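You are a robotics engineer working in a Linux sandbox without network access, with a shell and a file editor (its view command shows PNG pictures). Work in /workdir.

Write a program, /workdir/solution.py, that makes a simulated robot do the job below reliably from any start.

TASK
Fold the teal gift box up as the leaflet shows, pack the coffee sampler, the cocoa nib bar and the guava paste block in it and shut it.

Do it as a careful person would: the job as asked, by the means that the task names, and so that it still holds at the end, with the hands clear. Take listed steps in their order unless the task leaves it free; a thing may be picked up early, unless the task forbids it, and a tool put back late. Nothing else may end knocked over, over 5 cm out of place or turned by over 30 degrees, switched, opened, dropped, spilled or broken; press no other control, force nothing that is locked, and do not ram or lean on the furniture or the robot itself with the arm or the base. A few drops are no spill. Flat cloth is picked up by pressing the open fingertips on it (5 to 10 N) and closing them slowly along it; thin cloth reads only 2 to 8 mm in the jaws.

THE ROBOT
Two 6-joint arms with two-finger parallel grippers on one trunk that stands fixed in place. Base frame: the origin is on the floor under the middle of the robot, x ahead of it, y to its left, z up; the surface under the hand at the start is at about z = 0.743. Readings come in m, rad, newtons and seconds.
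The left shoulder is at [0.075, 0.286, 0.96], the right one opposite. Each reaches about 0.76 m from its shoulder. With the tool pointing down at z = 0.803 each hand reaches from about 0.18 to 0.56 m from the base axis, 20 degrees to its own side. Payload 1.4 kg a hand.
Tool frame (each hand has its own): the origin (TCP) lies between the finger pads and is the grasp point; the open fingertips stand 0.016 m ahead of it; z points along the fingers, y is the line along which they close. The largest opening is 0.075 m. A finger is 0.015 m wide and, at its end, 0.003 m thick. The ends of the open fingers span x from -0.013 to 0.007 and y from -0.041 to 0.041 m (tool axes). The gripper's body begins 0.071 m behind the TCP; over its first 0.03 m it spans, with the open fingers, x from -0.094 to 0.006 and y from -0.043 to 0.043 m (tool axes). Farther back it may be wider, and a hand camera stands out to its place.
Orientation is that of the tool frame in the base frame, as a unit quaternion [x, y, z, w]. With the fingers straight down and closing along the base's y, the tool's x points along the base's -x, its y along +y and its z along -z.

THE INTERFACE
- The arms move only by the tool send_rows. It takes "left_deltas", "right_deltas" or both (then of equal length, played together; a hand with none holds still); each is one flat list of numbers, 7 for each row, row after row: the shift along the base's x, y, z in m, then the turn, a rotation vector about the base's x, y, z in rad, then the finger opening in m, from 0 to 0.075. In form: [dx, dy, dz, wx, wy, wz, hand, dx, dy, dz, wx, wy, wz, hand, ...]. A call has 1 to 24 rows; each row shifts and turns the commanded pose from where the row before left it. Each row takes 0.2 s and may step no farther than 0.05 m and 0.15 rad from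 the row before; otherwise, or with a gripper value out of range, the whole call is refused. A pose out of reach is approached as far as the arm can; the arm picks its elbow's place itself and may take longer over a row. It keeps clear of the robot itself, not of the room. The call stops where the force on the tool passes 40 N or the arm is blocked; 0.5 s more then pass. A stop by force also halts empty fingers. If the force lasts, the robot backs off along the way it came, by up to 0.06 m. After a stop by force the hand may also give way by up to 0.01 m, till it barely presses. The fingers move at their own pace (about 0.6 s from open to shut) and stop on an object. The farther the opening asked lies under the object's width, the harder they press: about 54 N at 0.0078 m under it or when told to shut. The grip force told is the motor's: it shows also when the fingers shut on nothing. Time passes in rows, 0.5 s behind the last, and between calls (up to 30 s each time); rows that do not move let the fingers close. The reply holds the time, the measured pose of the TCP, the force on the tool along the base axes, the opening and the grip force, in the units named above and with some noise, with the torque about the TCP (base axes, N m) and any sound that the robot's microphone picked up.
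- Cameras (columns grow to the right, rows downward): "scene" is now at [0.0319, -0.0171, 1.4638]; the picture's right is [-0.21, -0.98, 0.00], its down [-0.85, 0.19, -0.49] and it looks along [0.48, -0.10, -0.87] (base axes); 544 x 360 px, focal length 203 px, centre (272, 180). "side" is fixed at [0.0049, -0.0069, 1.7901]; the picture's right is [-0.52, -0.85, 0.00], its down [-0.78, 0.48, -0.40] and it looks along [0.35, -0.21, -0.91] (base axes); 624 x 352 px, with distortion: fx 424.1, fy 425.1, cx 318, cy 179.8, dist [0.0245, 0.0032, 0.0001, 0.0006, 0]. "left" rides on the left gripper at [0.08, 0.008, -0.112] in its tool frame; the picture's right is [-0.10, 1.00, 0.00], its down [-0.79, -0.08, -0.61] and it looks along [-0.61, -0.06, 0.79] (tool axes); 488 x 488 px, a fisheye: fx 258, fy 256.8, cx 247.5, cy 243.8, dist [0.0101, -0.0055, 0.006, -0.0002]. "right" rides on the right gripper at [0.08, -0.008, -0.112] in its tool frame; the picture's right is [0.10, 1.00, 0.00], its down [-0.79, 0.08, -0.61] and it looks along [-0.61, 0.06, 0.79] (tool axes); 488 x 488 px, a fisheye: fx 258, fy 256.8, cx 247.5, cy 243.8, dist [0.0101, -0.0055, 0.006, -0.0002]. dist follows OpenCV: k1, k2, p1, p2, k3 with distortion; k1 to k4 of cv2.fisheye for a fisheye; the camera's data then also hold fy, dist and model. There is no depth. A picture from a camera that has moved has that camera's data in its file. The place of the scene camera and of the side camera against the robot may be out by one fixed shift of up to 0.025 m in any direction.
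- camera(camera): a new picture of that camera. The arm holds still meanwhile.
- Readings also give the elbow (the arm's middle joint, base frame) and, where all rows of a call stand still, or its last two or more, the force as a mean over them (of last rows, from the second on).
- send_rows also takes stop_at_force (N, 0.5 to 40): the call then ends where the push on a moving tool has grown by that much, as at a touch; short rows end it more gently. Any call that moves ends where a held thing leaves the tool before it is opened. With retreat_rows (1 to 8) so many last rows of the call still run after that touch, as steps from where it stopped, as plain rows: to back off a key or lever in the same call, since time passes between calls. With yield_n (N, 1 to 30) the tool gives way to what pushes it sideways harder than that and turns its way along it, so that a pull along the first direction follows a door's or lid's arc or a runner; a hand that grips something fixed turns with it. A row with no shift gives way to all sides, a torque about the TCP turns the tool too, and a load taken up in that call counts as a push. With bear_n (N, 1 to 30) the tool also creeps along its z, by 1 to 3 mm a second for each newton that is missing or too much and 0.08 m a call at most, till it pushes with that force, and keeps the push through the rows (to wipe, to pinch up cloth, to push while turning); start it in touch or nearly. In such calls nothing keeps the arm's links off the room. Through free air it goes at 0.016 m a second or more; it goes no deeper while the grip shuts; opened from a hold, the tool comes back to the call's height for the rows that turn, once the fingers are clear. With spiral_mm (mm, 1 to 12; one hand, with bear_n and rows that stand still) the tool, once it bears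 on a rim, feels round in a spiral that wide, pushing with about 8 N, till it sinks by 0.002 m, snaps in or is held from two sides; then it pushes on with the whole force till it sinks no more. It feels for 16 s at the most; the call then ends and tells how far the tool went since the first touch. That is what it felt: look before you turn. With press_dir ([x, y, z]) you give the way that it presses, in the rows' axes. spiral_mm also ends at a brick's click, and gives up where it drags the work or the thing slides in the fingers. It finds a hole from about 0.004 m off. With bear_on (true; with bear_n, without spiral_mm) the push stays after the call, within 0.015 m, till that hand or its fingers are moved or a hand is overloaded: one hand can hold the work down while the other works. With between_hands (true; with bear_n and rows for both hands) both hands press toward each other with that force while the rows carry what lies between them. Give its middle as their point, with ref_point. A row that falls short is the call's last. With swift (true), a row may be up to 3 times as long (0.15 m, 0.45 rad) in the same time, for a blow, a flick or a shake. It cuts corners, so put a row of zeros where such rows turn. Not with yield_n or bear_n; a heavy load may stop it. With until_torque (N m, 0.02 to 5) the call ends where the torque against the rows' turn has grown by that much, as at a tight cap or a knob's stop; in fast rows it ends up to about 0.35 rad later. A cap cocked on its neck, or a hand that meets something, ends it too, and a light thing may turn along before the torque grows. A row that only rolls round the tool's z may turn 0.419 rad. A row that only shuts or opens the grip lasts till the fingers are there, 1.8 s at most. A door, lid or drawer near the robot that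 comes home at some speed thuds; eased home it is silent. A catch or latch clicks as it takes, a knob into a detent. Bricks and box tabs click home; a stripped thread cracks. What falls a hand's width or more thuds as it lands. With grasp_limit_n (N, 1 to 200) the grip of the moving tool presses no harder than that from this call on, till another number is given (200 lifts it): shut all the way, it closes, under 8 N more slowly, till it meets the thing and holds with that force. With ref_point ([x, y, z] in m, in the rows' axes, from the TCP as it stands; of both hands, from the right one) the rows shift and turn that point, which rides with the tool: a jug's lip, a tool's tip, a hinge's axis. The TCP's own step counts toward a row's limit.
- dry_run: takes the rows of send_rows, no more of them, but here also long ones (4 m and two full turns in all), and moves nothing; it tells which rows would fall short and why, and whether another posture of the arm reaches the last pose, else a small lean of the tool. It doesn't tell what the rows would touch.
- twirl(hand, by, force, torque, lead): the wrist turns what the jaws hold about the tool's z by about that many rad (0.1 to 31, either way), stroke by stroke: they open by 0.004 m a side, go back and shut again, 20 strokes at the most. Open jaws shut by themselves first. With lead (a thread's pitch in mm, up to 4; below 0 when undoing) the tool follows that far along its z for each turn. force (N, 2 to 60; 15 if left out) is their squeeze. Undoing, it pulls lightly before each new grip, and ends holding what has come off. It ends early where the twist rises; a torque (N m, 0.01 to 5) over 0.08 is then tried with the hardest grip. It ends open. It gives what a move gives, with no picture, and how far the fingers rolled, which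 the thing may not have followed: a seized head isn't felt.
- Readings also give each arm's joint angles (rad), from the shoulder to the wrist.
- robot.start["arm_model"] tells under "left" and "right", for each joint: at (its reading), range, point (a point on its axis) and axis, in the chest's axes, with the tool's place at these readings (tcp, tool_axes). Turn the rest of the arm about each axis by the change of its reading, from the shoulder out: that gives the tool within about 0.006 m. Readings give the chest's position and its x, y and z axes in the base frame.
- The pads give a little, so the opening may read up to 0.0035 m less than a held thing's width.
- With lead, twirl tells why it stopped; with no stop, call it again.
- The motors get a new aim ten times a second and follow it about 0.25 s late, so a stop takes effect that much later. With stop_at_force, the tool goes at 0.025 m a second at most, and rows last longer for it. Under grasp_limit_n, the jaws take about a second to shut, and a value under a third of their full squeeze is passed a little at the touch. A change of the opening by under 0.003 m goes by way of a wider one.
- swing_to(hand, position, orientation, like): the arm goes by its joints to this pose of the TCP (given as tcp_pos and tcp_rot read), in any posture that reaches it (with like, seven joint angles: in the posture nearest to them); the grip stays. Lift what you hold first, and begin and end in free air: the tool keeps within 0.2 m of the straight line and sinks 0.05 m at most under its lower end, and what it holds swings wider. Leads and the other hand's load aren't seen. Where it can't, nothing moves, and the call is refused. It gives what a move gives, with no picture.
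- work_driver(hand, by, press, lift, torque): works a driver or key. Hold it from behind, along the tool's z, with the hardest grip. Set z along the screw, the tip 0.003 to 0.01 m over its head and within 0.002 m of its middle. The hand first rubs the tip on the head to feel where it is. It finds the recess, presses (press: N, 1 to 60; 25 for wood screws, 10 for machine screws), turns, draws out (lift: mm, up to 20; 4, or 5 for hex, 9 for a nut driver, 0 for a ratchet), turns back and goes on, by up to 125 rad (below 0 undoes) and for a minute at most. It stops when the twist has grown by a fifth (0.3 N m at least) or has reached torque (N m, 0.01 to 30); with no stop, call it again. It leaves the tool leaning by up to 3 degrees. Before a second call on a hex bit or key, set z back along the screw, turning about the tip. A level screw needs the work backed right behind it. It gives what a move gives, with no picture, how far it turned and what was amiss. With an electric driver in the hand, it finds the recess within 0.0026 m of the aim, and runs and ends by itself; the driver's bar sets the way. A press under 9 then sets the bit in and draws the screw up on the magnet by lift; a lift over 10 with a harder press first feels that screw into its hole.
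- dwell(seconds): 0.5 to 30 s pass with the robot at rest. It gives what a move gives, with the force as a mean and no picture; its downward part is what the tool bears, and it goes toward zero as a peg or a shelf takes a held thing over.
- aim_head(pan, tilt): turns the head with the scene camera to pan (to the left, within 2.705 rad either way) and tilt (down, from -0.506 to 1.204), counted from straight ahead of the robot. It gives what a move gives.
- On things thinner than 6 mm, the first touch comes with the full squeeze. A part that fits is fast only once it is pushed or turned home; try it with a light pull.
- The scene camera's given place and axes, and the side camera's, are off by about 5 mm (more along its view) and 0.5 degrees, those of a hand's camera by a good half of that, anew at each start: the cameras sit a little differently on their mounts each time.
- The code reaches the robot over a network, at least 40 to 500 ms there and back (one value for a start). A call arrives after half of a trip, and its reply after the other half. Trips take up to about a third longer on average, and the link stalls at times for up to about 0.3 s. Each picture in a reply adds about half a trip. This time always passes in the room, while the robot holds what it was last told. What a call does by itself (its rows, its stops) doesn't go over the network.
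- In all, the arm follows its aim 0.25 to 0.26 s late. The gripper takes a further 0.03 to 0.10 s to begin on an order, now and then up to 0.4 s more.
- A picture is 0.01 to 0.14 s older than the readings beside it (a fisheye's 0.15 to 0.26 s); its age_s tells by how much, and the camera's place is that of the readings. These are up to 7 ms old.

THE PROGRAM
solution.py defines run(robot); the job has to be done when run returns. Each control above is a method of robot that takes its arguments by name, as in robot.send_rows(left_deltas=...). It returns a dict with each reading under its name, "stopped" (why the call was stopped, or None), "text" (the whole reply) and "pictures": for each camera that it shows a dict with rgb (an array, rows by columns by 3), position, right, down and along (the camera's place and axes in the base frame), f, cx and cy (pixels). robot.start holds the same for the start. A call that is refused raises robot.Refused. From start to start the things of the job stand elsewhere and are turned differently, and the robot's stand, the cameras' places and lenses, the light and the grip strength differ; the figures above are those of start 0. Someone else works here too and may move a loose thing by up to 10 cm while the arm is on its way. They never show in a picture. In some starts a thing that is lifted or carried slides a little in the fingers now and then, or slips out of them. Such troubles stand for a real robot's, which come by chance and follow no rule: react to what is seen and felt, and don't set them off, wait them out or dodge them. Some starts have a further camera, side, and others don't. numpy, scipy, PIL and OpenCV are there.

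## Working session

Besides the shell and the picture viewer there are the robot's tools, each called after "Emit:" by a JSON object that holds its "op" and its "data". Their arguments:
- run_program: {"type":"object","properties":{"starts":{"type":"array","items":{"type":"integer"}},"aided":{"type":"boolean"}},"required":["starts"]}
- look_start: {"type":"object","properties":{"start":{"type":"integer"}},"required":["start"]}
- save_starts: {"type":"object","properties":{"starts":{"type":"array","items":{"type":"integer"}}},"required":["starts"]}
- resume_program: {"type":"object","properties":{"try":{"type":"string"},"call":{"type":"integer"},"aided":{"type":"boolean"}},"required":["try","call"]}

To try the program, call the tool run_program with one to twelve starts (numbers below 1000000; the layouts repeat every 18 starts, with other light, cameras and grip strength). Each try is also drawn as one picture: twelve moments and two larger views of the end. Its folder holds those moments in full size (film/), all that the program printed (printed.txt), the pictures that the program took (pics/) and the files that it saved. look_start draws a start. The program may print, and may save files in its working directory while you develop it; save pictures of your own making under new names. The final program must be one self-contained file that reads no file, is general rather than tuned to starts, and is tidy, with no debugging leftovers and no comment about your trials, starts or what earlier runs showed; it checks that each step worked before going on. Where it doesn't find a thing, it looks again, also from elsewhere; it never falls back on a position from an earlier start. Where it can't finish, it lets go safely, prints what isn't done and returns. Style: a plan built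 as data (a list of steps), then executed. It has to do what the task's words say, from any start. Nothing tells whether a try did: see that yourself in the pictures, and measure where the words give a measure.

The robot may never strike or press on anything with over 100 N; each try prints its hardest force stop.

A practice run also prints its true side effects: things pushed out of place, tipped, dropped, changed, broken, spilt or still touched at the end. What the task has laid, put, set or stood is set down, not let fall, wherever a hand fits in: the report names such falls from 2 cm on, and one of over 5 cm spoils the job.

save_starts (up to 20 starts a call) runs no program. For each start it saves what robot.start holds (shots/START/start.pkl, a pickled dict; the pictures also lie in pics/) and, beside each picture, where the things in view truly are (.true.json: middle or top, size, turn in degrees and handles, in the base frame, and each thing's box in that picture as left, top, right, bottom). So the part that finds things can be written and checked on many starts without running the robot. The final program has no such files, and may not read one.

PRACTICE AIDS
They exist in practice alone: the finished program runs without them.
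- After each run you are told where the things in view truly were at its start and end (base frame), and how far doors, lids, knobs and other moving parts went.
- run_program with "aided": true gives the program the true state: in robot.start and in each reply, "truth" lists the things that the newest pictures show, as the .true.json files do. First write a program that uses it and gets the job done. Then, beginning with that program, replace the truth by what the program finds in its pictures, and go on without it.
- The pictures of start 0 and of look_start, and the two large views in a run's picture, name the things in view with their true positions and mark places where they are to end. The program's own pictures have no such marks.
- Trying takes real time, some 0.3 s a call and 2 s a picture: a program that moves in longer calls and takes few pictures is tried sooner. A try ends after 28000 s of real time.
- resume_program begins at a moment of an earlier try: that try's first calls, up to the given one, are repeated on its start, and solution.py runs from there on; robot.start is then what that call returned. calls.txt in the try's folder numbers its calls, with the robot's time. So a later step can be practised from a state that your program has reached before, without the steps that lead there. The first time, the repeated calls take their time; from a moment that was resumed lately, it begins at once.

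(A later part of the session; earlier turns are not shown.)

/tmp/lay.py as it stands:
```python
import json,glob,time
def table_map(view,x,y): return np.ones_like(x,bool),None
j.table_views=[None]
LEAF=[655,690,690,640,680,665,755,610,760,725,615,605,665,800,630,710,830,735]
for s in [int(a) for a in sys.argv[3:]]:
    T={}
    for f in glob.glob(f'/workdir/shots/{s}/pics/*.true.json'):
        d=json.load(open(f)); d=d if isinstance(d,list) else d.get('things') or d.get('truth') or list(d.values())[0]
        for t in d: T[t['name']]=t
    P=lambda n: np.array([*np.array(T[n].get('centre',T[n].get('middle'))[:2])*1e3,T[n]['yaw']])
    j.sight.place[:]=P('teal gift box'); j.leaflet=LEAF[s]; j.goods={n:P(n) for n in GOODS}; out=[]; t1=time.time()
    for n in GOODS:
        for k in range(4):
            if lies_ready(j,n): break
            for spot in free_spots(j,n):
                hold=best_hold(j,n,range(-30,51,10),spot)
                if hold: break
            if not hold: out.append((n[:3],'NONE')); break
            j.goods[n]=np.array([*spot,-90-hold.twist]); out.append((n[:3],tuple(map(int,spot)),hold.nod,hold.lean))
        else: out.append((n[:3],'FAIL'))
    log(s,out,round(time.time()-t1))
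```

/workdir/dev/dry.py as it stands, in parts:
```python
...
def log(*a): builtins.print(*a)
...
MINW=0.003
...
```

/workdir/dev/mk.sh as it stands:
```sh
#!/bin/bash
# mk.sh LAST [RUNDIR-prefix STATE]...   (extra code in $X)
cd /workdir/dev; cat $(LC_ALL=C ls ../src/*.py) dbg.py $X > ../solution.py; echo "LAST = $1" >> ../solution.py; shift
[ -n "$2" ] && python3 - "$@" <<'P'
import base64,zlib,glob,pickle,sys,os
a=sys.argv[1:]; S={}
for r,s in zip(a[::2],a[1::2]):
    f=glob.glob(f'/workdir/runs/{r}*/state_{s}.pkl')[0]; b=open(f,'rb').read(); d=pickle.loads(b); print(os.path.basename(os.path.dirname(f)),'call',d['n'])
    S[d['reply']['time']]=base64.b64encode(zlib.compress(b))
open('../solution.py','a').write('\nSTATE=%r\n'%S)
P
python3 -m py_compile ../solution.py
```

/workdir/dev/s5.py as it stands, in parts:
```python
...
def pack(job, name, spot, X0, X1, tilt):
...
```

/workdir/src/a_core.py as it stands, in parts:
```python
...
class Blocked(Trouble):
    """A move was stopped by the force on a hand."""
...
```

```bash
cd /workdir/src; cat d3_lid.py; cat ../dev/dbg.py ../dev/dry.py
```

```text
# ---------------------------------------------------------------- the lid

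def flip(job, hands, roll):
    """Turns hands about their fingers, well clear of the lid."""
    job.hover(hands, 240, 0, 200, lean=50, nod=10, roll=roll)


def fold_tuck(job, top=130):
    """The left hand holds the lid and braces it while a fingertip of the right bends the tuck over."""
    def lid(out, grip, press=0):
        way = job.behind('left', 'lid', (58, 206), {}, off=0, lean=68, roll=-90, nod=job.sight.folds['back'] - 90, grip=grip)
        return drawn_back(way, out)._replace(push=np.array([0, 0, -press]))

    def at(a, force=0, off=5):
        how = ramp(a, [0, 30, 60, 90], lean=[60, 48, 36, 30], nod=[-6, 2, 8, 15], roll=[94, 96, 96, 90])
        return job.behind('right', 'tuck', (20, 290), {'tuck': a}, force, off, **how)

    def bend(*steps):
        ways = [at(a, force) for a, force in steps]
        braces = [hold._replace(push=hold.push - w.push, point=hold.R.T @ (w.p + w.R @ w.point - hold.p)) for w in ways]
        job.arms.move({'right': ways, 'left': braces}, step=10)

    hold = lid(0, 0, 3)
    flip(job, ['left'], -65)
    job.go('left', lid(120, 75), lid(90, 75))
    job.arms.settle('left')
    job.go('left', lid(0, 75), step=15)
    job.arms.settle('left')
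    job.go('left', *[lid(0, 0)] * 5, hold, grasp_limit_n=200)
    rep(job, 'lid', 'left')  #D
    if not 0.8 < job.arms.opening('left') < 8:
        raise Trouble('the hand missed the lid')
    job.go('right', job.way('right', 190, 40, 230, lean=55, roll=90), job.way('right', 125, 95, 230, lean=60, nod=-3, roll=92),
           at(-15, 0, 14))
    for a in np.linspace(0, top, 9)[1:]:
        bend(*[(b, 0.05 * (b + 18)) for b in (a - top / 16, a)])
        job.arms.correct(*HANDS, most=20)
    job.arms.settle(*HANDS, within=2, most=20)
    rep(job, 'top', 'right')  #D
    job.sight.expect({'tuck': 76})
    job.arms.wait(10)
    for h in HANDS:
        job.arms.trim[h] *= 0.3
    bend((top - 20, top * 0.025), (top * 0.7, top * 0.008), (top * 0.55, 0), (top * 0.42, 0))
    job.go('left', hold)
    job.go('right', job.way('right', 200, 30, 240, lean=50, roll=90), step=20)
    job.go('left', *[lid(0, 40)] * 3, lid(110, 40))
    flip(job, ['left'], -65)
    flip(job, ['left'], 60)


def start_wings(job, top=86):
    """Grips both wings and turns them as far as the wrists go."""
    def at(hand, a, grip, r=28):
        return job.behind(hand, f'{hand} wing', (87.2 + r, 170 + (r - 28) * 0.35), {f'{hand} wing': a}, off=0,
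                          lean=np.interp(a, [0, 85], [61, 71]), roll=90, yaw=-a, grip=grip)

    flip(job, HANDS, 90)
    job.both(at, (0, 60, 100), (0, 60, 70))
    job.arms.settle(*HANDS, within=3)
    job.both(at, (0, 60), step=15)
    job.both(at, *[(0, 0)] * 5, grasp_limit_n=200)
    job.both(at, *[(a, 0) for a in np.linspace(0, top, 6)], step=15)
    rep(job, 'top', 'right')  #D
    rest = 0.56 * top
    job.sight.expect({f'{h} wing': rest for h in HANDS})
    job.arms.wait(5)
    job.both(at, (top * 0.8, 0), (rest, 0), *[(rest, 30)] * 3, (rest, 30, 80), step=15)
    flip(job, HANDS, 90)


def fold_wing(job, hand, top=156):
    """Pushes a wing in and squeezes it against the lid, so that it springs back to a right angle.

    The other hand holds the box by its front wall.
    """
    name, other = f'{hand} wing', OTHER[hand]
    inward = frame(job.sight.place)[1][:, 0] * -SIDE[hand]
    hold = partial(on_front_wall, job, other)

    def at(a, force=0, gap=None, r=35, out=-2, off=4):
        across = r * sin(a) - off * cos(a) + 1.5
        way = job.behind(hand, name, (87.2 + r, 192), {name: a}, 0, off, lean=64, roll=-90, finger=1, gap=gap or across)
        return way._replace(push=inward * force, p=way.p - inward * out)

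    now = job.sight.folds[name]
    job.hover([hand])
    take_front_wall(job, other)
    job.go(other, hold(press=14), step=8)
    flip(job, [hand], -65)
    job.go(hand, at(now, 0, 60, 44, 70), at(now, 0, 60, 44, 22))
    job.arms.settle(hand, within=2)
    for a, gap, r in ((66, 60, 43), (82, 60, 40), (98, 56, 37), (112, 50, 35)):
        job.go(hand, at(a, max(0.07 * (a - now * 0.7), 0), gap, r), step=10)
        job.arms.correct(hand)
        rep(job, f'wing{a}', hand, 1)  #D
    job.go(hand, *[at(116, 5)] * 2, at(128, 6))
    job.arms.correct(hand)
    job.go(hand, at(135, 6), at(145, 6), *[at(top, 5, off=1.5)] * 3, step=10, grasp_limit_n=200)
    job.arms.settle(hand, within=3)
    rep(job, 'top', hand, 1)  #D
    job.sight.expect({name: 92})
    job.arms.wait(10)
    job.arms.trim[hand] *= 0.3
    job.go(hand, at(135), at(115, 0, 48), at(95, 0, 58), at(85, 0, 58), at(85, 0, 58, 35, 80), step=15)
    job.go(other, hold(), *[hold(40)] * 3, hold(40, 100), step=15)
    flip(job, [hand], -65)
    flip(job, [hand], 60)


def lid_tilt(job):
    """How far the lid leans forward from upright."""
    return job.sight.folds['lid'] + job.sight.folds['back'] - 90


def on_lid(job, panel, spot, tilt, tuck=0):
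    """The Y and Z of a spot on the outer face of the lid or the tuck."""
    R, t = folded({**job.sight.folds, 'lid': tilt + 90 - job.sight.folds['back'], 'tuck': tuck})[panel]
    return (R @ [0, spot, -1.5] + t)[1:]


def lower_lid(job, hand, top=132):
    """Pinches the tuck towards the lid and lowers the lid till the tuck is inside. The box slides along at first."""
    def nip(tilt, tuck, press=0, wider=0, up=0, r=34):
        nod = np.clip(tilt - 90 + tuck / 2, -20, 42)
        Y, Z = on_lid(job, 'tuck', 246.1 + r, tilt, tuck) + rot_z(nod)[:2, :2] @ [-wider / 2, up + 4]
        span = (r * sin(tuck) - 1.5 * cos(tuck) + 1.5) / cos(tilt - nod)
        return job.way(hand, 0, Y, Z, lean=42, roll=90, nod=nod, finger=-1, gap=span + wider, push=(0, 0, -press))

    now, first = job.sight.folds['tuck'], np.clip(lid_tilt(job), -3, 58)
    firm = np.interp(first, [10, 40], [1, 0.1])
    job.go(hand, job.way(hand, 170, 25, 225, lean=42, roll=90, grip=60), nip(first, now, 0, 20, 24))
    job.arms.settle(hand)
    job.go(hand, nip(first, now, 0, 20, 2), nip(first, 95, 3 * firm, 8), nip(first, 108, 5 * firm, 2), nip(first, 122, 6 * firm), step=8)
    job.arms.correct(hand)
    job.go(hand, nip(first, 128, 6 * firm), *[nip(first, top, 6 * firm)] * 3, step=8)
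    rep(job, 'nipped', hand, -1)  #D
    for tilt in [tilt for tilt in (15, 30, 45, 58, 68, 73) if tilt > first]:
        job.arms.correct(hand, most=20)
        job.go(hand, nip(tilt, top, 4), step=8)
        rep(job, f'lid{tilt:.0f} {job.arms.miss(hand, job.arms.way[hand]).round()}', hand, -1)  #D
    job.arms.settle(hand, within=4, most=25)
    rep(job, f'low {job.arms.trim[hand].round()}', hand, -1)  #D
    job.sight.expect({'lid': 156 - job.sight.folds['back'], 'tuck': 140})
    job.sight.place[0] -= 25 * firm


def shut(job):
    """The right hand brings the tuck in; the left takes the lid over and presses it home."""
    def at(tilt, press=0, up=0, lean=42):
        Y, Z = on_lid(job, 'lid', 218, tilt)
        return job.way('left', 44 + max(up - 20, 0), Y, Z + 4 + up, lean=lean, roll=90, push=(0, 0, -press))

    nipping = lid_tilt(job) < 64
    if nipping:
        job.hover(['left'], 165, -10, 170, lean=25, roll=80)
        lower_lid(job, 'right')
        job.glance('left')
    now = np.clip(lid_tilt(job), 55, 85)
    job.sight.expect({'lid': 90, 'tuck': 91, 'back': 90})
    job.go('left', at(now, 0, 60), at(now, 0, 20))
    job.arms.settle('left', within=3)
    job.go('left', at(now), at(max(now, 70), 4), *[at(max(now, 74), 7)] * 2, step=8)
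    rep(job, 'landed', 'left')  #D
    if nipping:
        loose = drawn_back(job.arms.way['right'], 0)._replace(grip=62)
        job.arms.trim['right'] *= 0.5
        job.arms.move({'right': [loose] * 3, 'left': [at(77, 8)]})
        rep(job, 'loose', 'left')  #D
        job.go('right', drawn_back(loose, 75), job.way('right', 190, -60, 170, lean=35, roll=90, nod=15, gap=62), step=15)
        rep(job, 'gone', 'left')  #D
    job.go('left', at(84, 10, 0, 30), at(90, 12, 0, 20), at(90, 16, 0, 20), step=8)
    rep(job, 'pressed', 'left')  #D
    job.arms.wait(10)
    job.go('left', at(90, 0, 4, 20), at(90, 0, 70, 20), step=15)


def is_shut(job):
    return lid_tilt(job) > 84 and job.sight.folds['tuck'] > 75


import pickle, base64, zlib, traceback, sys
np.set_printoptions(precision=1, suppress=True, linewidth=220, legacy='1.25')
_LOG = []
def log(*a):
    if not _LOG: _LOG.append(open('log.txt', 'w'))
    _LOG[0].write(' '.join(str(x) for x in a) + '\n'); _LOG[0].flush()
def print(*a): log('PRINT', *a)
def key(n): return n.replace('teal gift box ', '').replace(' wall top', ' top').replace(' wall', '').replace('lid wing', 'wing').replace(' flap', '')
def short(n): return ''.join(w[0] for w in n.split()).upper() if ' ' in n else n
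class Spy:
    def __init__(s, robot, n0=0):
        s.rb = robot; s.start = robot.start; s.Refused = robot.Refused; s.last = dict(robot.start); s.n = n0; s.k = 0; s.tag = ''; s.job = None; s.T = {}; s.stage = ''; s.prev = {}
    def __getattr__(s, name):
        def call(**k):
            s.n += 1
            r = getattr(s.rb, name)(**k); s.last = {**s.last, **r}
            for t in r.get('truth') or []: s.T[key(t['name'])] = dict(t, n=s.n)
            if name == 'camera':
                s.k += 1; c = k['camera']; d = dict(s.last); d['pictures'] = {c: r['pictures'][c]}
                if s.job: d['state'] = s.job.sight.state.copy(); d['spread'] = np.float32(s.job.sight.spread)
                pickle.dump(d, open(f'shot{s.k:03d}_{s.tag or s.stage}_{c}.pkl', 'wb'))
            else:
                note = [l[:110] for l in r['text'].split('\n') if l and not l.startswith(('time', 'left_', 'right_', 'chest', 'head', 'left joints', 'right joints', 'stops so far'))]
                if note: log(f"  !{s.n} t={s.last['time']:.0f}", *note)
            return r
        return call
def truth(j, age=0): return {n: t for n, t in j.robot.T.items() if t['n'] >= j.robot.n - age}
def true_place(j):
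    b = j.robot.T.get('teal gift box'); return b and np.array([b['centre'][0] * 1e3, b['centre'][1] * 1e3, b['yaw']])
def true_good(j, n):
    b = j.robot.T.get(n); return b and f"true{np.array([*np.array(b['centre']) * 1e3 - [0, 0, 743], b['yaw']]).astype(int)}" + (f"tilt{b['tilt']}" if b['tilt'] else '')
def changed(j):
    out = []
    for n, t in sorted(truth(j).items()):
        if 'now' in t and abs(t['now'] - j.robot.prev.get(n, 0)) > 2.5: out.append(f"{short(n)}={t['now']:.0f}"); j.robot.prev[n] = t['now']
    return ' '.join(out)
def rep(j, tag='', hand=None, finger=0):
    b = j.robot.T.get('teal gift box')
    pos = f"{hand[0]}{j.tip(hand, finger).round().astype(int)} g{j.arms.opening(hand):.0f} F{(frame(j.sight.place)[1].T @ j.robot.last[hand + '_force']).round().astype(int)}" if hand else ''
    log(f"  {j.robot.n} {tag}", pos, b and f"box{true_place(j).astype(int)}" + (f" tilt{b['tilt']} z{b['centre'][2]}" if b['tilt'] else ''), changed(j))
def tab(j, tag, hand):
    T = truth(j); t, i = (T.get(f'{hand} {n}', {}).get('now') for n in ('top', 'inner'))
    log(' ', j.robot.n, tag, j.tip(hand).round(), f"g{j.arms.opening(hand):.1f} gf{j.robot.last[hand + '_grip_force']} F{np.round(j.robot.last[hand + '_force'])} t={t} i={i} heard={j.arms.heard}")
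def gauge(j):
    if true_place(j) is not None: j.gauge = offset(true_place(j), j.sight.place); log('gauge', j.gauge, 'errors', [np.degrees(j.arms.errors[h][:6]) for h in HANDS])
def compare(j):
    T = truth(j, 6); f = j.sight.folds; tp = true_place(j); seen = getattr(j, 'said', {}); j.said = dict(f)
    log(' look', j.sight.note, j.sight.place.round(), tp is not None and f"err{offset(tp, j.sight.place) - getattr(j, 'gauge', 0)}",
        ' '.join(f"{short(n)}={a:.0f}" + (f"({T[n]['now']:.0f})" if n in T else '') for n, a in f.items() if abs(a - seen.get(n, 0)) > 3 or n in T and abs(T[n]['now'] - a) > 5))
def snap(j, cam, tag): j.robot.tag = tag; j.robot.camera(camera=cam); j.robot.tag = ''
def note_margin(arms, h, ways):
    m = arms.margin(h, *ways)
    if m < 0:
        w = min(ways, key=lambda w: arms.margin(h, w)); f = sys._getframe()
        names = []
        while f and len(names) < 6: names.append(f'{f.f_code.co_name}:{f.f_lineno}'); f = f.f_back
        log('  margin', h, round(m, 2), w.p.round(), np.array2string(joints_for(h, w.p, w.R, arms.errors[h])[0], precision=2), names[2:5])
def in_trouble(j, e):
    log('TROUBLE', repr(e)[:100], [f'{f.name}:{f.lineno}' for f in traceback.extract_tb(e.__traceback__)][1:-1])
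    for h in HANDS: rep(j, 'exc', h); snap(j, h, 'exc')
    snap(j, 'scene', 'exc')
def save(j, name, index):
    a = j.arms; d = {k: v for k, v in j.__dict__.items() if k not in ('robot', 'arms', 'sight', 'table_views')}
    st = dict(n=j.robot.n, index=index, job=d, state=j.sight.state, spread=j.sight.spread, sent=a.sent, joints=a.joints, slack=a.slack, way={h: tuple(w) for h, w in a.way.items()}, reply={k: v for k, v in j.robot.last.items() if k != 'pictures'})
    pickle.dump(st, open(f'state_{name}.pkl', 'wb'))
def announce(j, step):
    i = PLAN.index(step); j.count = getattr(j, 'count', {}); j.count[i] = j.count.get(i, 0) + 1; name = f'{i}{"abcdefghijkl"[j.count[i] - 1]}'; j.robot.stage = name
    log(f"== {name} {step.aim} call {j.robot.n} t={j.robot.last['time']:.0f}"); save(j, name, i)
STATE = None; LAST = 99
def run(robot):
    spy = Spy(robot); st = STATE and pickle.loads(zlib.decompress(base64.b64decode(STATE[min(STATE, key=lambda t: abs(t - robot.start['time']))])))
    if st: spy.start = {**st['reply'], **robot.start}; spy.last = dict(spy.start); spy.n = st['n']
    j = Job(spy); spy.job = j; first = 0
    if st:
        j.__dict__.update(st['job']); j.count = {}; j.sight.state[:] = st['state']; j.sight.spread = st['spread']; a = j.arms; first = st['index']
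        a.sent, a.joints, a.slack, a.way = st['sent'], st['joints'], st['slack'], {h: Way(*w) for h, w in st['way'].items()}
    try:
        for step in PLAN[first:LAST + 1]: perform(j, step)
        log('FINISHED')
        if LAST + 1 < len(PLAN): announce(j, PLAN[LAST + 1])
    except Exception as e:
        log('EXC', repr(e)[:150], [f'{f.name}:{f.lineno}' for f in traceback.extract_tb(e.__traceback__)][1:])
    log('end t=', j.robot.last['time'])
def walls(j, hand):
    T = truth(j); log('     ', ' '.join(f"{short(n)}={T[n]['now']:.0f}" for n in ('front', 'back', 'lid', *[f'{hand} {p}' for p in ('front ear', 'back ear', 'outer', 'top', 'inner', 'wing')]) if n in T))
"""dry.py STATE 'code': runs a step against a perfect robot to check reach and syntax."""
import sys,pickle,glob,os,numpy as np
SRC=''.join(open(f).read() for f in sorted(glob.glob('/workdir/src/*.py')))+open('/workdir/dev/dbg.py').read()
exec(SRC)
import builtins
def log(*a): builtins.print(*a)
st=pickle.load(open(sys.argv[1],'rb'))
class Rb:
    Refused=RuntimeError
    def __init__(s): s.start=dict(st['reply']); s.r=dict(s.start); s.r['text']=''; s.r['stopped']=None; s.r['truth']=[]
    def send_rows(s,**k):
        s.r=dict(s.r)
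        for h in HANDS:
            if h+'_deltas' in k:
                D=np.reshape(k[h+'_deltas'],(-1,7)); p=np.array(s.r[h+'_tcp_pos']); q=Rotation.from_quat(s.r[h+'_tcp_rot'])
                assert len(D)<=24
                for d in D:
                    assert np.linalg.norm(d[:3])<=.05 and np.linalg.norm(d[3:6])<=.15,d
                    p=p+d[:3]; q=Rotation.from_rotvec(d[3:6])*q
                s.r[h+'_tcp_pos']=list(p); s.r[h+'_tcp_rot']=list(q.as_quat()); s.r[h+'_grip_width']=max(d[6],MINW); n=len(D)
        s.r['time']+=.2*n+.7
        return s.r
    def dwell(s,seconds): s.r['time']+=seconds; return s.r
    def dry_run(s,**k): return {'text':'every row is in reach'}
    def swing_to(s,**k): return s.r
    def aim_head(s,**k): return s.r
MINW=0.003
spy=Spy(Rb()); j=job=Job(spy); spy.job=j
j.__dict__.update(st['job']); j.sight.state[:]=st['state']; j.sight.spread=st['spread']
for h in HANDS: j.arms.restart(h,75); j.arms.sent[h]=j.arms.reading(h)
Job.glance=lambda *a,**k:True
def snap(*a): pass
def rep(j,tag='',hand=None,finger=0):
    if hand: log(' ',tag,hand,j.tip(hand,finger).round(),'margin',round(j.arms.margin(hand,j.arms.way[hand]),2),'stand',round(room_to_stand(j.arms.way[hand])))
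t0=spy.rb.r['time']
exec(sys.argv[2]); log('took',spy.rb.r['time']-t0,'s',spy.n,'calls')
```

```bash
cd /workdir/dev; python3 dry.py ../runs/071_start38/state_2a.pkl "$(cat /tmp/lay.py)" 0 1 2 3 4 5 6 7 8 9 10 11  2>&1 | grep -v 'every row'
cat > /tmp/pk.py <<'E'
n='coffee sampler'; MINW=0.045
j.goods={n:np.array([400,400,-90.])}; j.sight.place[:]=(400,0,-90)
class V: pass
j.sight.take=lambda c: None
def sp(view,name,around,reach,in_box=False):
    j.goods[name]=np.array(around,float); return True
j.spot=sp
pack(j,n); log(j.packed)
# trouble in the middle
j.packed=set(); j.goods={n:np.array([400,400,-90.])}
real=j.arms.settle; cnt=[0]
def bad(*a,**k):
    cnt[0]+=1
    if cnt[0]==3: raise Blocked('force')
    real(*a,**k)
j.arms.settle=bad
try: pack(j,n)
except Trouble as t: log('got',t,j.goods)
E
python3 dry.py ../runs/071_start38/state_18a.pkl "$(cat /tmp/pk.py)" 2>&1 | grep -v 'every row' | tail -20
```

```text
0 [('cof', (380, 375), -20, 8), ('coc', (500, 375), 20, 0)] 1
1 [('cof', (380, 375), 20, 0), ('gua', (410, -375), 20, 0)] 2
2 [('coc', (440, 375), 20, 0), ('gua', (470, -375), 20, 0)] 1
3 [('cof', (380, 375), -20, 0), ('coc', (500, 375), 20, 0)] 1
4 [('cof', (410, 375), 20, 0)] 1
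5 [('cof', (380, 375), -10, 0), ('coc', (500, 375), 20, 0), ('gua', (380, -375), 20, 0)] 2
6 [('gua', (380, -375), 20, 0)] 1
7 [('cof', (380, 375), 20, 0), ('coc', (500, 375), 20, 0)] 2
8 [('cof', (380, 375), 0, 0)] 1
9 [('cof', (410, 375), 20, 0), ('gua', (470, -375), 20, 0)] 2
10 [('cof', (500, 375), 20, 0), ('coc', (380, 375), 20, 0), ('gua', (380, -375), -10, 15)] 2
11 [('cof', (320, 375), -30, 0), ('cof', (380, 375), 0, 0), ('coc', (500, 375), 20, 0), ('gua', (380, -445), 20, 0)] 8
took 0.0 s 61 calls
  grip left [400. -10.  -0.] margin 0.72 stand 72
  over left [43. -2. 71.] margin 0.77 stand 77
  down left [48.  1.  6.] margin 0.81 stand 81
{'coffee sampler'}
  grip left [400. -10.  -0.] margin 0.72 stand 72
got force {'coffee sampler': array([400., 400., -90.])}
took 69.40000000000214 s 56 calls
```

```bash
cd /workdir/dev; ./mk.sh 27; tail -3 ../solution.py; rm -rf /tmp/src_074; cp -r ../src /tmp/src_074
```

```text
def walls(j, hand):
    T = truth(j); log('     ', ' '.join(f"{short(n)}={T[n]['now']:.0f}" for n in ('front', 'back', 'lid', *[f'{hand} {p}' for p in ('front ear', 'back ear', 'outer', 'top', 'inner', 'wing')]) if n in T))
LAST = 27
```

Emit:
{"op": "run_program", "data": {"starts": [58,59,60,61,63,64,65,66,68,69,70,71], "aided": true}}

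```text
start 58: the program ran to its end; ended at 1397 s after 737 calls; force stops 0; side effects: none; picture: runs/074_start58/film.png
truly, at the start (base frame, m): teal gift box middle [0.388, -0.04, 0.744], turned -82.0 degrees; coffee sampler middle [0.506, 0.228, 0.753], turned -143.0 degrees; teal gift box inside top [0.392, -0.039, 0.746], turned -82.0 degrees; cocoa nib bar middle [0.626, 0.323, 0.751], turned -95.0 degrees; guava paste block middle [0.291, -0.434, 0.751], turned -54.0 degrees; teal gift box right front ear middle [0.313, -0.174, 0.744], turned to -0.0 degrees (shut 90.0, open 0.0); teal gift box front wall middle [0.295, -0.052, 0.744], turned to 0.0 degrees (shut 90.0, open 0.0); teal gift box right outer wall middle [0.406, -0.169, 0.744], turned to -0.0 degrees (shut 90.0, open 0.0); teal gift box right wall top middle [0.411, -0.205, 0.744], turned to 0.0 degrees (shut 90.0, open 0.0); teal gift box right inner wall middle [0.416, -0.24, 0.744], turned to 0.0 degrees (shut 90.0, open 0.0); teal gift box right back ear middle [0.497, -0.148, 0.744], turned to 0.0 degrees (shut 90.0, open 0.0); teal gift box left front ear middle [0.28, 0.069, 0.744], turned to -0.0 degrees (shut 90.0, open 0.0); teal gift box back wall middle [0.482, -0.026, 0.744], turned to -0.0 degrees (shut 90.0, open 0.0); teal gift box left outer wall middle [0.37, 0.09, 0.745], turned to 0.0 degrees (shut 90.0, open 0.0); teal gift box left wall top middle [0.365, 0.126, 0.745], turned to 0.0 degrees (shut 90.0, open 0.0); teal gift box left back ear middle [0.463, 0.095, 0.744], turned to 0.0 degrees (shut 90.0, open 0.0)
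truly, at the end (base frame, m): teal gift box middle [0.349, 0.006, 0.744], turned -82.0 degrees; coffee sampler middle [0.353, 0.057, 0.756], turned -82.0 degrees; teal gift box inside top [0.353, 0.007, 0.746], turned -82.0 degrees; cocoa nib bar middle [0.349, 0.01, 0.754], turned -84.0 degrees; guava paste block middle [0.366, -0.05, 0.754], turned 93.0 degrees; teal gift box left wall top middle [0.336, 0.101, 0.809], turned to 90.6 degrees (shut 90.0, open 0.0); teal gift box left outer wall middle [0.335, 0.104, 0.777], turned to 89.6 degrees (shut 90.0, open 0.0); teal gift box right wall top middle [0.363, -0.088, 0.81], turned to 81.9 degrees (shut 90.0, open 0.0); teal gift box left back ear middle [0.369, 0.105, 0.775], turned to 89.6 degrees (shut 90.0, open 0.0); teal gift box left inner wall middle [0.336, 0.097, 0.777], turned to 88.8 degrees (shut 90.0, open 0.0); teal gift box left lid wing middle [0.337, 0.092, 0.783], turned to 91.6 degrees (shut 90.0, open 0.0); teal gift box left front ear middle [0.302, 0.096, 0.776], turned to 89.5 degrees (shut 90.0, open 0.0); teal gift box right front ear middle [0.329, -0.093, 0.776], turned to 89.5 degrees (shut 90.0, open 0.0); teal gift box right outer wall middle [0.363, -0.091, 0.777], turned to 89.6 degrees (shut 90.0, open 0.0); teal gift box right inner wall middle [0.362, -0.084, 0.778], turned to 97.4 degrees (shut 90.0, open 0.0); teal gift box right lid wing middle [0.362, -0.079, 0.783], turned to 91.9 degrees (shut 90.0, open 0.0)
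truly, parts that move: teal gift box right front ear turns from 90 (shut) to 0 (open) degrees: -0 at the start, -18.4 to 168.4 on the way, 89.5 at the end; teal gift box front wall turns from 90 (shut) to 0 (open) degrees: 0 at the start, 0 to 144.5 on the way, 89.2 at the end; teal gift box right outer wall turns from 90 (shut) to 0 (open) degrees: -0 at the start, -0.2 to 90.5 on the way, 89.6 at the end; teal gift box right wall top turns from 90 (shut) to 0 (open) degrees: 0 at the start, -1.3 to 97.2 on the way, 81.9 at the end; teal gift box right inner wall turns from 90 (shut) to 0 (open) degrees: 0 at the start, -0.2 to 110.2 on the way, 97.4 at the end; teal gift box right back ear turns from 90 (shut) to 0 (open) degrees: 0 at the start, -2.9 to 147.7 on the way, 89.5 at the end; teal gift box left front ear turns from 90 (shut) to 0 (open) degrees: -0 at the start, -18.4 to 167.6 on the way, 89.5 at the end; teal gift box back wall turns from 90 (shut) to 0 (open) degrees: -0 at the start, -0 to 91.2 on the way, 91.2 at the end

start 59: the program ran to its end; ended at 1701 s after 897 calls; force stops 1, the hardest at 40 N; side effects: none; picture: runs/074_start59/film.png
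truly, at the start (base frame, m): teal gift box middle [0.333, -0.039, 0.744], turned -77.0 degrees; coffee sampler middle [0.297, 0.297, 0.753], turned 82.0 degrees; teal gift box inside top [0.337, -0.038, 0.746], turned -77.0 degrees; cocoa nib bar middle [0.559, 0.209, 0.751], turned 137.0 degrees; guava paste block middle [0.296, -0.336, 0.751], turned 175.0 degrees; teal gift box left wall top middle [0.294, 0.124, 0.744], turned to 0.0 degrees (shut 90.0, open 0.0); teal gift box right outer wall middle [0.364, -0.166, 0.744], turned to 0.0 degrees (shut 90.0, open 0.0); teal gift box left outer wall middle [0.303, 0.089, 0.744], turned to 0.0 degrees (shut 90.0, open 0.0); teal gift box right wall top middle [0.372, -0.201, 0.744], turned to 0.0 degrees (shut 90.0, open 0.0); teal gift box left inner wall middle [0.286, 0.158, 0.744], turned to 0.0 degrees (shut 90.0, open 0.0); teal gift box right inner wall middle [0.38, -0.235, 0.744], turned to 0.0 degrees (shut 90.0, open 0.0); teal gift box left back ear middle [0.395, 0.102, 0.744], turned to 0.0 degrees (shut 90.0, open 0.0); teal gift box right front ear middle [0.272, -0.179, 0.744], turned to -0.0 degrees (shut 90.0, open 0.0); teal gift box right back ear middle [0.452, -0.136, 0.744], turned to 0.0 degrees (shut 90.0, open 0.0); teal gift box left front ear middle [0.214, 0.059, 0.744], turned to -0.0 degrees (shut 90.0, open 0.0); teal gift box front wall middle [0.242, -0.06, 0.744], turned to 0.0 degrees (shut 90.0, open 0.0)
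truly, at the end (base frame, m): teal gift box middle [0.351, -0.005, 0.744], turned -88.0 degrees; coffee sampler middle [0.36, 0.047, 0.756], turned 90.0 degrees; teal gift box inside top [0.355, -0.004, 0.746], turned -88.0 degrees; cocoa nib bar middle [0.359, -0.001, 0.754], turned 91.0 degrees; guava paste block middle [0.355, -0.059, 0.754], turned -90.0 degrees; teal gift box right wall top middle [0.354, -0.1, 0.81], turned to 85.5 degrees (shut 90.0, open 0.0); teal gift box left wall top middle [0.349, 0.091, 0.809], turned to 90.6 degrees (shut 90.0, open 0.0); teal gift box right outer wall middle [0.354, -0.103, 0.777], turned to 89.6 degrees (shut 90.0, open 0.0); teal gift box left outer wall middle [0.349, 0.094, 0.777], turned to 89.6 degrees (shut 90.0, open 0.0); teal gift box right front ear middle [0.32, -0.101, 0.776], turned to 89.5 degrees (shut 90.0, open 0.0); teal gift box right lid wing middle [0.351, -0.09, 0.793], turned to 93.5 degrees (shut 90.0, open 0.0); teal gift box left lid wing middle [0.346, 0.081, 0.793], turned to 92.5 degrees (shut 90.0, open 0.0); teal gift box left front ear middle [0.314, 0.09, 0.776], turned to 89.5 degrees (shut 90.0, open 0.0); teal gift box right inner wall middle [0.354, -0.096, 0.778], turned to 93.9 degrees (shut 90.0, open 0.0); teal gift box left inner wall middle [0.349, 0.087, 0.777], turned to 88.8 degrees (shut 90.0, open 0.0); teal gift box left back ear middle [0.382, 0.091, 0.775], turned to 89.6 degrees (shut 90.0, open 0.0)
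truly, parts that move: teal gift box left wall top turns from 90 (shut) to 0 (open) degrees: 0 at the start, -0.7 to 97.5 on the way, 90.6 at the end; teal gift box right outer wall turns from 90 (shut) to 0 (open) degrees: 0 at the start, -2.2 to 91.5 on the way, 89.6 at the end; teal gift box left outer wall turns from 90 (shut) to 0 (open) degrees: 0 at the start, -0.1 to 90.4 on the way, 89.6 at the end; teal gift box right wall top turns from 90 (shut) to 0 (open) degrees: 0 at the start, -0.6 to 94.7 on the way, 85.5 at the end; teal gift box left inner wall turns from 90 (shut) to 0 (open) degrees: 0 at the start, -0.2 to 110.5 on the way, 88.8 at the end; teal gift box right inner wall turns from 90 (shut) to 0 (open) degrees: 0 at the start, -0.1 to 110.4 on the way, 93.9 at the end; teal gift box left back ear turns from 90 (shut) to 0 (open) degrees: 0 at the start, -3.3 to 147.1 on the way, 89.6 at the end; teal gift box right front ear turns from 90 (shut) to 0 (open) degrees: -0 at the start, -13.9 to 172 on the way, 89.5 at the end

start 60: the program ran to its end; ended at 1720 s after 795 calls; force stops 0; side effects: none; picture: runs/074_start60/film.png
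truly, at the start (base frame, m): teal gift box middle [0.444, 0.065, 0.744], turned -103.0 degrees; coffee sampler middle [0.434, 0.482, 0.753], turned 49.0 degrees; teal gift box inside top [0.448, 0.065, 0.746], turned -103.0 degrees; cocoa nib bar middle [0.66, 0.333, 0.751], turned 67.0 degrees; guava paste block middle [0.334, -0.274, 0.751], turned 5.0 degrees; teal gift box left front ear middle [0.38, 0.205, 0.744], turned to -0.0 degrees (shut 90.0, open 0.0); teal gift box left inner wall middle [0.488, 0.263, 0.744], turned to 0.0 degrees (shut 90.0, open 0.0); teal gift box left wall top middle [0.48, 0.228, 0.744], turned to 0.0 degrees (shut 90.0, open 0.0); teal gift box left outer wall middle [0.473, 0.193, 0.744], turned to 0.0 degrees (shut 90.0, open 0.0); teal gift box right front ear middle [0.327, -0.034, 0.744], turned to -0.0 degrees (shut 90.0, open 0.0); teal gift box right outer wall middle [0.416, -0.062, 0.744], turned to 0.0 degrees (shut 90.0, open 0.0); teal gift box right wall top middle [0.408, -0.097, 0.744], turned to 0.0 degrees (shut 90.0, open 0.0); teal gift box front wall middle [0.353, 0.086, 0.744], turned to 0.0 degrees (shut 90.0, open 0.0); teal gift box right inner wall middle [0.4, -0.132, 0.744], turned to 0.0 degrees (shut 90.0, open 0.0); teal gift box left back ear middle [0.561, 0.165, 0.744], turned to 0.0 degrees (shut 90.0, open 0.0); teal gift box right back ear middle [0.508, -0.074, 0.744], turned to 0.0 degrees (shut 90.0, open 0.0)
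truly, at the end (base frame, m): teal gift box middle [0.374, 0.001, 0.744], turned -90.0 degrees; cocoa nib bar middle [0.382, 0.002, 0.754], turned 83.0 degrees; guava paste block middle [0.38, -0.054, 0.754], turned 87.0 degrees; teal gift box left wall top middle [0.374, 0.096, 0.809], turned to 91.0 degrees (shut 90.0, open 0.0); teal gift box right wall top middle [0.374, -0.094, 0.81], turned to 88.8 degrees (shut 90.0, open 0.0); teal gift box left outer wall middle [0.374, 0.1, 0.777], turned to 89.6 degrees (shut 90.0, open 0.0); teal gift box left front ear middle [0.338, 0.096, 0.777], turned to 89.6 degrees (shut 90.0, open 0.0); teal gift box left lid wing middle [0.372, 0.086, 0.788], turned to 93.6 degrees (shut 90.0, open 0.0); teal gift box left inner wall middle [0.374, 0.092, 0.777], turned to 88.4 degrees (shut 90.0, open 0.0); teal gift box left back ear middle [0.407, 0.096, 0.775], turned to 89.6 degrees (shut 90.0, open 0.0); teal gift box right outer wall middle [0.374, -0.098, 0.777], turned to 89.6 degrees (shut 90.0, open 0.0); teal gift box right lid wing middle [0.372, -0.085, 0.788], turned to 92.1 degrees (shut 90.0, open 0.0); teal gift box right inner wall middle [0.374, -0.09, 0.778], turned to 90.6 degrees (shut 90.0, open 0.0); teal gift box right back ear middle [0.407, -0.094, 0.775], turned to 89.6 degrees (shut 90.0, open 0.0); teal gift box lid middle [0.374, 0.001, 0.812], turned to 86.1 degrees (shut 90.0, open 0.0); teal gift box tuck flap middle [0.315, 0.001, 0.786], turned to 92.9 degrees (shut 90.0, open 0.0)
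truly, parts that move: teal gift box left front ear turns from 90 (shut) to 0 (open) degrees: -0 at the start, -2.2 to 172 on the way, 89.6 at the end; teal gift box left inner wall turns from 90 (shut) to 0 (open) degrees: 0 at the start, 0 to 109.1 on the way, 88.4 at the end; teal gift box left wall top turns from 90 (shut) to 0 (open) degrees: 0 at the start, -1.9 to 92.4 on the way, 91 at the end; teal gift box left outer wall turns from 90 (shut) to 0 (open) degrees: 0 at the start, -0.1 to 90.6 on the way, 89.6 at the end; teal gift box right front ear turns from 90 (shut) to 0 (open) degrees: -0 at the start, -0 to 171.8 on the way, 89.5 at the end; teal gift box right outer wall turns from 90 (shut) to 0 (open) degrees: 0 at the start, -0.5 to 90.6 on the way, 89.6 at the end; teal gift box right wall top turns from 90 (shut) to 0 (open) degrees: 0 at the start, -0.7 to 90.7 on the way, 88.8 at the end; teal gift box front wall turns from 90 (shut) to 0 (open) degrees: 0 at the start, 0 to 129.9 on the way, 87.1 at the end

start 61: the program ran to its end; ended at 1548 s after 800 calls; force stops 0; side effects: none; picture: runs/074_start61/film.png
truly, at the start (base frame, m): teal gift box middle [0.328, -0.13, 0.744], turned -41.0 degrees; coffee sampler middle [0.276, 0.164, 0.753], turned 15.0 degrees; teal gift box inside top [0.331, -0.127, 0.746], turned -41.0 degrees; cocoa nib bar middle [0.376, 0.218, 0.751], turned -130.0 degrees; guava paste block middle [0.316, -0.403, 0.751], turned -129.0 degrees; teal gift box left back ear middle [0.296, 0.02, 0.744], turned to 0.0 degrees (shut 90.0, open 0.0); teal gift box left wall top middle [0.202, -0.021, 0.744], turned to 0.0 degrees (shut 90.0, open 0.0); teal gift box left outer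 wall middle [0.229, -0.044, 0.744], turned to 0.0 degrees (shut 90.0, open 0.0); teal gift box left lid wing middle [0.366, 0.085, 0.744], turned to 0.0 degrees (shut 90.0, open 0.0); teal gift box left inner wall middle [0.175, 0.002, 0.744], turned to 0.0 degrees (shut 90.0, open 0.0); teal gift box back wall middle [0.39, -0.059, 0.744], turned to -0.0 degrees (shut 90.0, open 0.0); teal gift box front wall middle [0.267, -0.201, 0.744], turned to 0.0 degrees (shut 90.0, open 0.0); teal gift box lid middle [0.45, 0.011, 0.744], turned to -0.0 degrees (shut 90.0, open 0.0); teal gift box left front ear middle [0.175, -0.12, 0.744], turned to -0.0 degrees (shut 90.0, open 0.0); teal gift box right front ear middle [0.36, -0.28, 0.744], turned to -0.0 degrees (shut 90.0, open 0.0); teal gift box right outer wall middle [0.427, -0.216, 0.744], turned to 0.0 degrees (shut 90.0, open 0.0)
truly, at the end (base frame, m): teal gift box middle [0.376, 0.004, 0.744], turned -90.0 degrees; coffee sampler middle [0.385, 0.055, 0.756], turned 90.0 degrees; teal gift box inside top [0.38, 0.004, 0.746], turned -90.0 degrees; guava paste block middle [0.387, -0.051, 0.754], turned -89.0 degrees; teal gift box left wall top middle [0.376, 0.099, 0.81], turned to 85.5 degrees (shut 90.0, open 0.0); teal gift box right wall top middle [0.376, -0.091, 0.81], turned to 83.7 degrees (shut 90.0, open 0.0); teal gift box left outer wall middle [0.376, 0.103, 0.777], turned to 89.6 degrees (shut 90.0, open 0.0); teal gift box left front ear middle [0.34, 0.099, 0.778], turned to 89.5 degrees (shut 90.0, open 0.0); teal gift box left inner wall middle [0.376, 0.096, 0.778], turned to 93.8 degrees (shut 90.0, open 0.0); teal gift box left lid wing middle [0.376, 0.089, 0.784], turned to 94.2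 degrees (shut 90.0, open 0.0); teal gift box left back ear middle [0.41, 0.099, 0.775], turned to 89.6 degrees (shut 90.0, open 0.0); teal gift box right outer wall middle [0.376, -0.094, 0.777], turned to 89.6 degrees (shut 90.0, open 0.0); teal gift box right front ear middle [0.34, -0.091, 0.778], turned to 89.5 degrees (shut 90.0, open 0.0); teal gift box right inner wall middle [0.376, -0.087, 0.778], turned to 95.6 degrees (shut 90.0, open 0.0); teal gift box right lid wing middle [0.376, -0.082, 0.784], turned to 93.2 degrees (shut 90.0, open 0.0); teal gift box right back ear middle [0.41, -0.091, 0.775], turned to 89.6 degrees (shut 90.0, open 0.0)
truly, parts that move: teal gift box left back ear turns from 90 (shut) to 0 (open) degrees: 0 at the start, -3.7 to 152.1 on the way, 89.6 at the end; teal gift box left wall top turns from 90 (shut) to 0 (open) degrees: 0 at the start, -1.4 to 97.7 on the way, 85.5 at the end; teal gift box left outer wall turns from 90 (shut) to 0 (open) degrees: 0 at the start, -0.1 to 90.4 on the way, 89.6 at the end; teal gift box left lid wing turns from 90 (shut) to 0 (open) degrees: 0 at the start, -1.3 to 158.5 on the way, 94.2 at the end; teal gift box left inner wall turns from 90 (shut) to 0 (open) degrees: 0 at the start, -0.1 to 105.5 on the way, 93.8 at the end; teal gift box back wall turns from 90 (shut) to 0 (open) degrees: -0 at the start, -0 to 91.2 on the way, 91.2 at the end; teal gift box front wall turns from 90 (shut) to 0 (open) degrees: 0 at the start, 0 to 142.7 on the way, 85.7 at the end; teal gift box lid turns from 90 (shut) to 0 (open) degrees: -0 at the start, -2.2 to 91.1 on the way, 90 at the end

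start 63: the program ran to its end; ended at 1466 s after 761 calls; force stops 1, the hardest at 40 N; side effects: none; picture: runs/074_start63/film.png
truly, at the start (base frame, m): teal gift box middle [0.366, -0.004, 0.744], turned -89.0 degrees; coffee sampler middle [0.4, 0.327, 0.753], turned 143.0 degrees; teal gift box inside top [0.37, -0.004, 0.746], turned -89.0 degrees; cocoa nib bar middle [0.624, 0.332, 0.751], turned 88.0 degrees; guava paste block middle [0.538, -0.268, 0.751], turned -2.0 degrees; teal gift box right front ear middle [0.276, -0.128, 0.744], turned to -0.0 degrees (shut 90.0, open 0.0); teal gift box right outer wall middle [0.369, -0.135, 0.744], turned to 0.0 degrees (shut 90.0, open 0.0); teal gift box right wall top middle [0.369, -0.171, 0.744], turned to 0.0 degrees (shut 90.0, open 0.0); teal gift box front wall middle [0.273, -0.006, 0.744], turned to 0.0 degrees (shut 90.0, open 0.0); teal gift box right inner wall middle [0.37, -0.206, 0.744], turned to 0.0 degrees (shut 90.0, open 0.0); teal gift box right back ear middle [0.461, -0.125, 0.744], turned to 0.0 degrees (shut 90.0, open 0.0); teal gift box back wall middle [0.461, -0.002, 0.744], turned to -0.0 degrees (shut 90.0, open 0.0); teal gift box left front ear middle [0.272, 0.117, 0.744], turned to -0.0 degrees (shut 90.0, open 0.0); teal gift box left outer wall middle [0.364, 0.127, 0.744], turned to 0.0 degrees (shut 90.0, open 0.0); teal gift box right lid wing middle [0.556, -0.112, 0.744], turned to 0.0 degrees (shut 90.0, open 0.0); teal gift box lid middle [0.553, -0.001, 0.744], turned to -0.0 degrees (shut 90.0, open 0.0)
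truly, at the end (base frame, m): teal gift box middle [0.375, 0.015, 0.744], turned -87.0 degrees; coffee sampler middle [0.376, 0.069, 0.756], turned 94.0 degrees; teal gift box inside top [0.379, 0.015, 0.746], turned -87.0 degrees; cocoa nib bar middle [0.382, 0.017, 0.754], turned 90.0 degrees; guava paste block middle [0.384, -0.04, 0.754], turned -90.0 degrees; teal gift box left wall top middle [0.371, 0.11, 0.81], turned to 82.1 degrees (shut 90.0, open 0.0); teal gift box right wall top middle [0.38, -0.08, 0.81], turned to 87.7 degrees (shut 90.0, open 0.0); teal gift box left outer wall middle [0.371, 0.114, 0.777], turned to 89.6 degrees (shut 90.0, open 0.0); teal gift box left lid wing middle [0.37, 0.103, 0.789], turned to 89.0 degrees (shut 90.0, open 0.0); teal gift box left front ear middle [0.336, 0.109, 0.777], turned to 89.5 degrees (shut 90.0, open 0.0); teal gift box left inner wall middle [0.371, 0.107, 0.778], turned to 97.2 degrees (shut 90.0, open 0.0); teal gift box left back ear middle [0.404, 0.112, 0.775], turned to 89.6 degrees (shut 90.0, open 0.0); teal gift box right outer wall middle [0.38, -0.083, 0.777], turned to 89.6 degrees (shut 90.0, open 0.0); teal gift box right front ear middle [0.344, -0.081, 0.777], turned to 89.5 degrees (shut 90.0, open 0.0); teal gift box right lid wing middle [0.378, -0.071, 0.789], turned to 92.4 degrees (shut 90.0, open 0.0); teal gift box right inner wall middle [0.38, -0.076, 0.778], turned to 91.6 degrees (shut 90.0, open 0.0)
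truly, parts that move: teal gift box right front ear turns from 90 (shut) to 0 (open) degrees: -0 at the start, -14.8 to 172 on the way, 89.5 at the end; teal gift box right outer wall turns from 90 (shut) to 0 (open) degrees: 0 at the start, -0.3 to 90.5 on the way, 89.6 at the end; teal gift box right wall top turns from 90 (shut) to 0 (open) degrees: 0 at the start, -1.5 to 92.1 on the way, 87.7 at the end; teal gift box front wall turns from 90 (shut) to 0 (open) degrees: 0 at the start, 0 to 143.3 on the way, 87.4 at the end; teal gift box right inner wall turns from 90 (shut) to 0 (open) degrees: 0 at the start, -0.2 to 111.3 on the way, 91.6 at the end; teal gift box right back ear turns from 90 (shut) to 0 (open) degrees: 0 at the start, -2.7 to 152.5 on the way, 89.5 at the end; teal gift box back wall turns from 90 (shut) to 0 (open) degrees: -0 at the start, -0 to 91.2 on the way, 91.2 at the end; teal gift box left front ear turns from 90 (shut) to 0 (open) degrees: -0 at the start, -14.8 to 163.9 on the way, 89.5 at the end

start 64: the program ran to its end; ended at 1412 s after 762 calls; force stops 0; side effects: none; picture: runs/074_start64/film.png
truly, at the start (base frame, m): teal gift box middle [0.294, -0.003, 0.744], turned -106.0 degrees; coffee sampler middle [0.523, 0.189, 0.753], turned -86.0 degrees; teal gift box inside top [0.297, -0.004, 0.746], turned -106.0 degrees; cocoa nib bar middle [0.396, 0.335, 0.751], turned -76.0 degrees; guava paste block middle [0.217, -0.305, 0.751], turned -53.0 degrees; teal gift box right back ear middle [0.348, -0.147, 0.744], turned to 0.0 degrees (shut 90.0, open 0.0); teal gift box right outer wall middle [0.257, -0.129, 0.744], turned to 0.0 degrees (shut 90.0, open 0.0); teal gift box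 back wall middle [0.384, -0.029, 0.744], turned to -0.0 degrees (shut 90.0, open 0.0); teal gift box right wall top middle [0.247, -0.163, 0.744], turned to 0.0 degrees (shut 90.0, open 0.0); teal gift box right inner wall middle [0.237, -0.197, 0.744], turned to 0.0 degrees (shut 90.0, open 0.0); teal gift box right front ear middle [0.17, -0.095, 0.744], turned to -0.0 degrees (shut 90.0, open 0.0); teal gift box left inner wall middle [0.35, 0.191, 0.744], turned to 0.0 degrees (shut 90.0, open 0.0); teal gift box right lid wing middle [0.442, -0.162, 0.744], turned to 0.0 degrees (shut 90.0, open 0.0); teal gift box left wall top middle [0.34, 0.157, 0.744], turned to 0.0 degrees (shut 90.0, open 0.0); teal gift box front wall middle [0.204, 0.023, 0.744], turned to 0.0 degrees (shut 90.0, open 0.0); teal gift box lid middle [0.473, -0.055, 0.744], turned to -0.0 degrees (shut 90.0, open 0.0)
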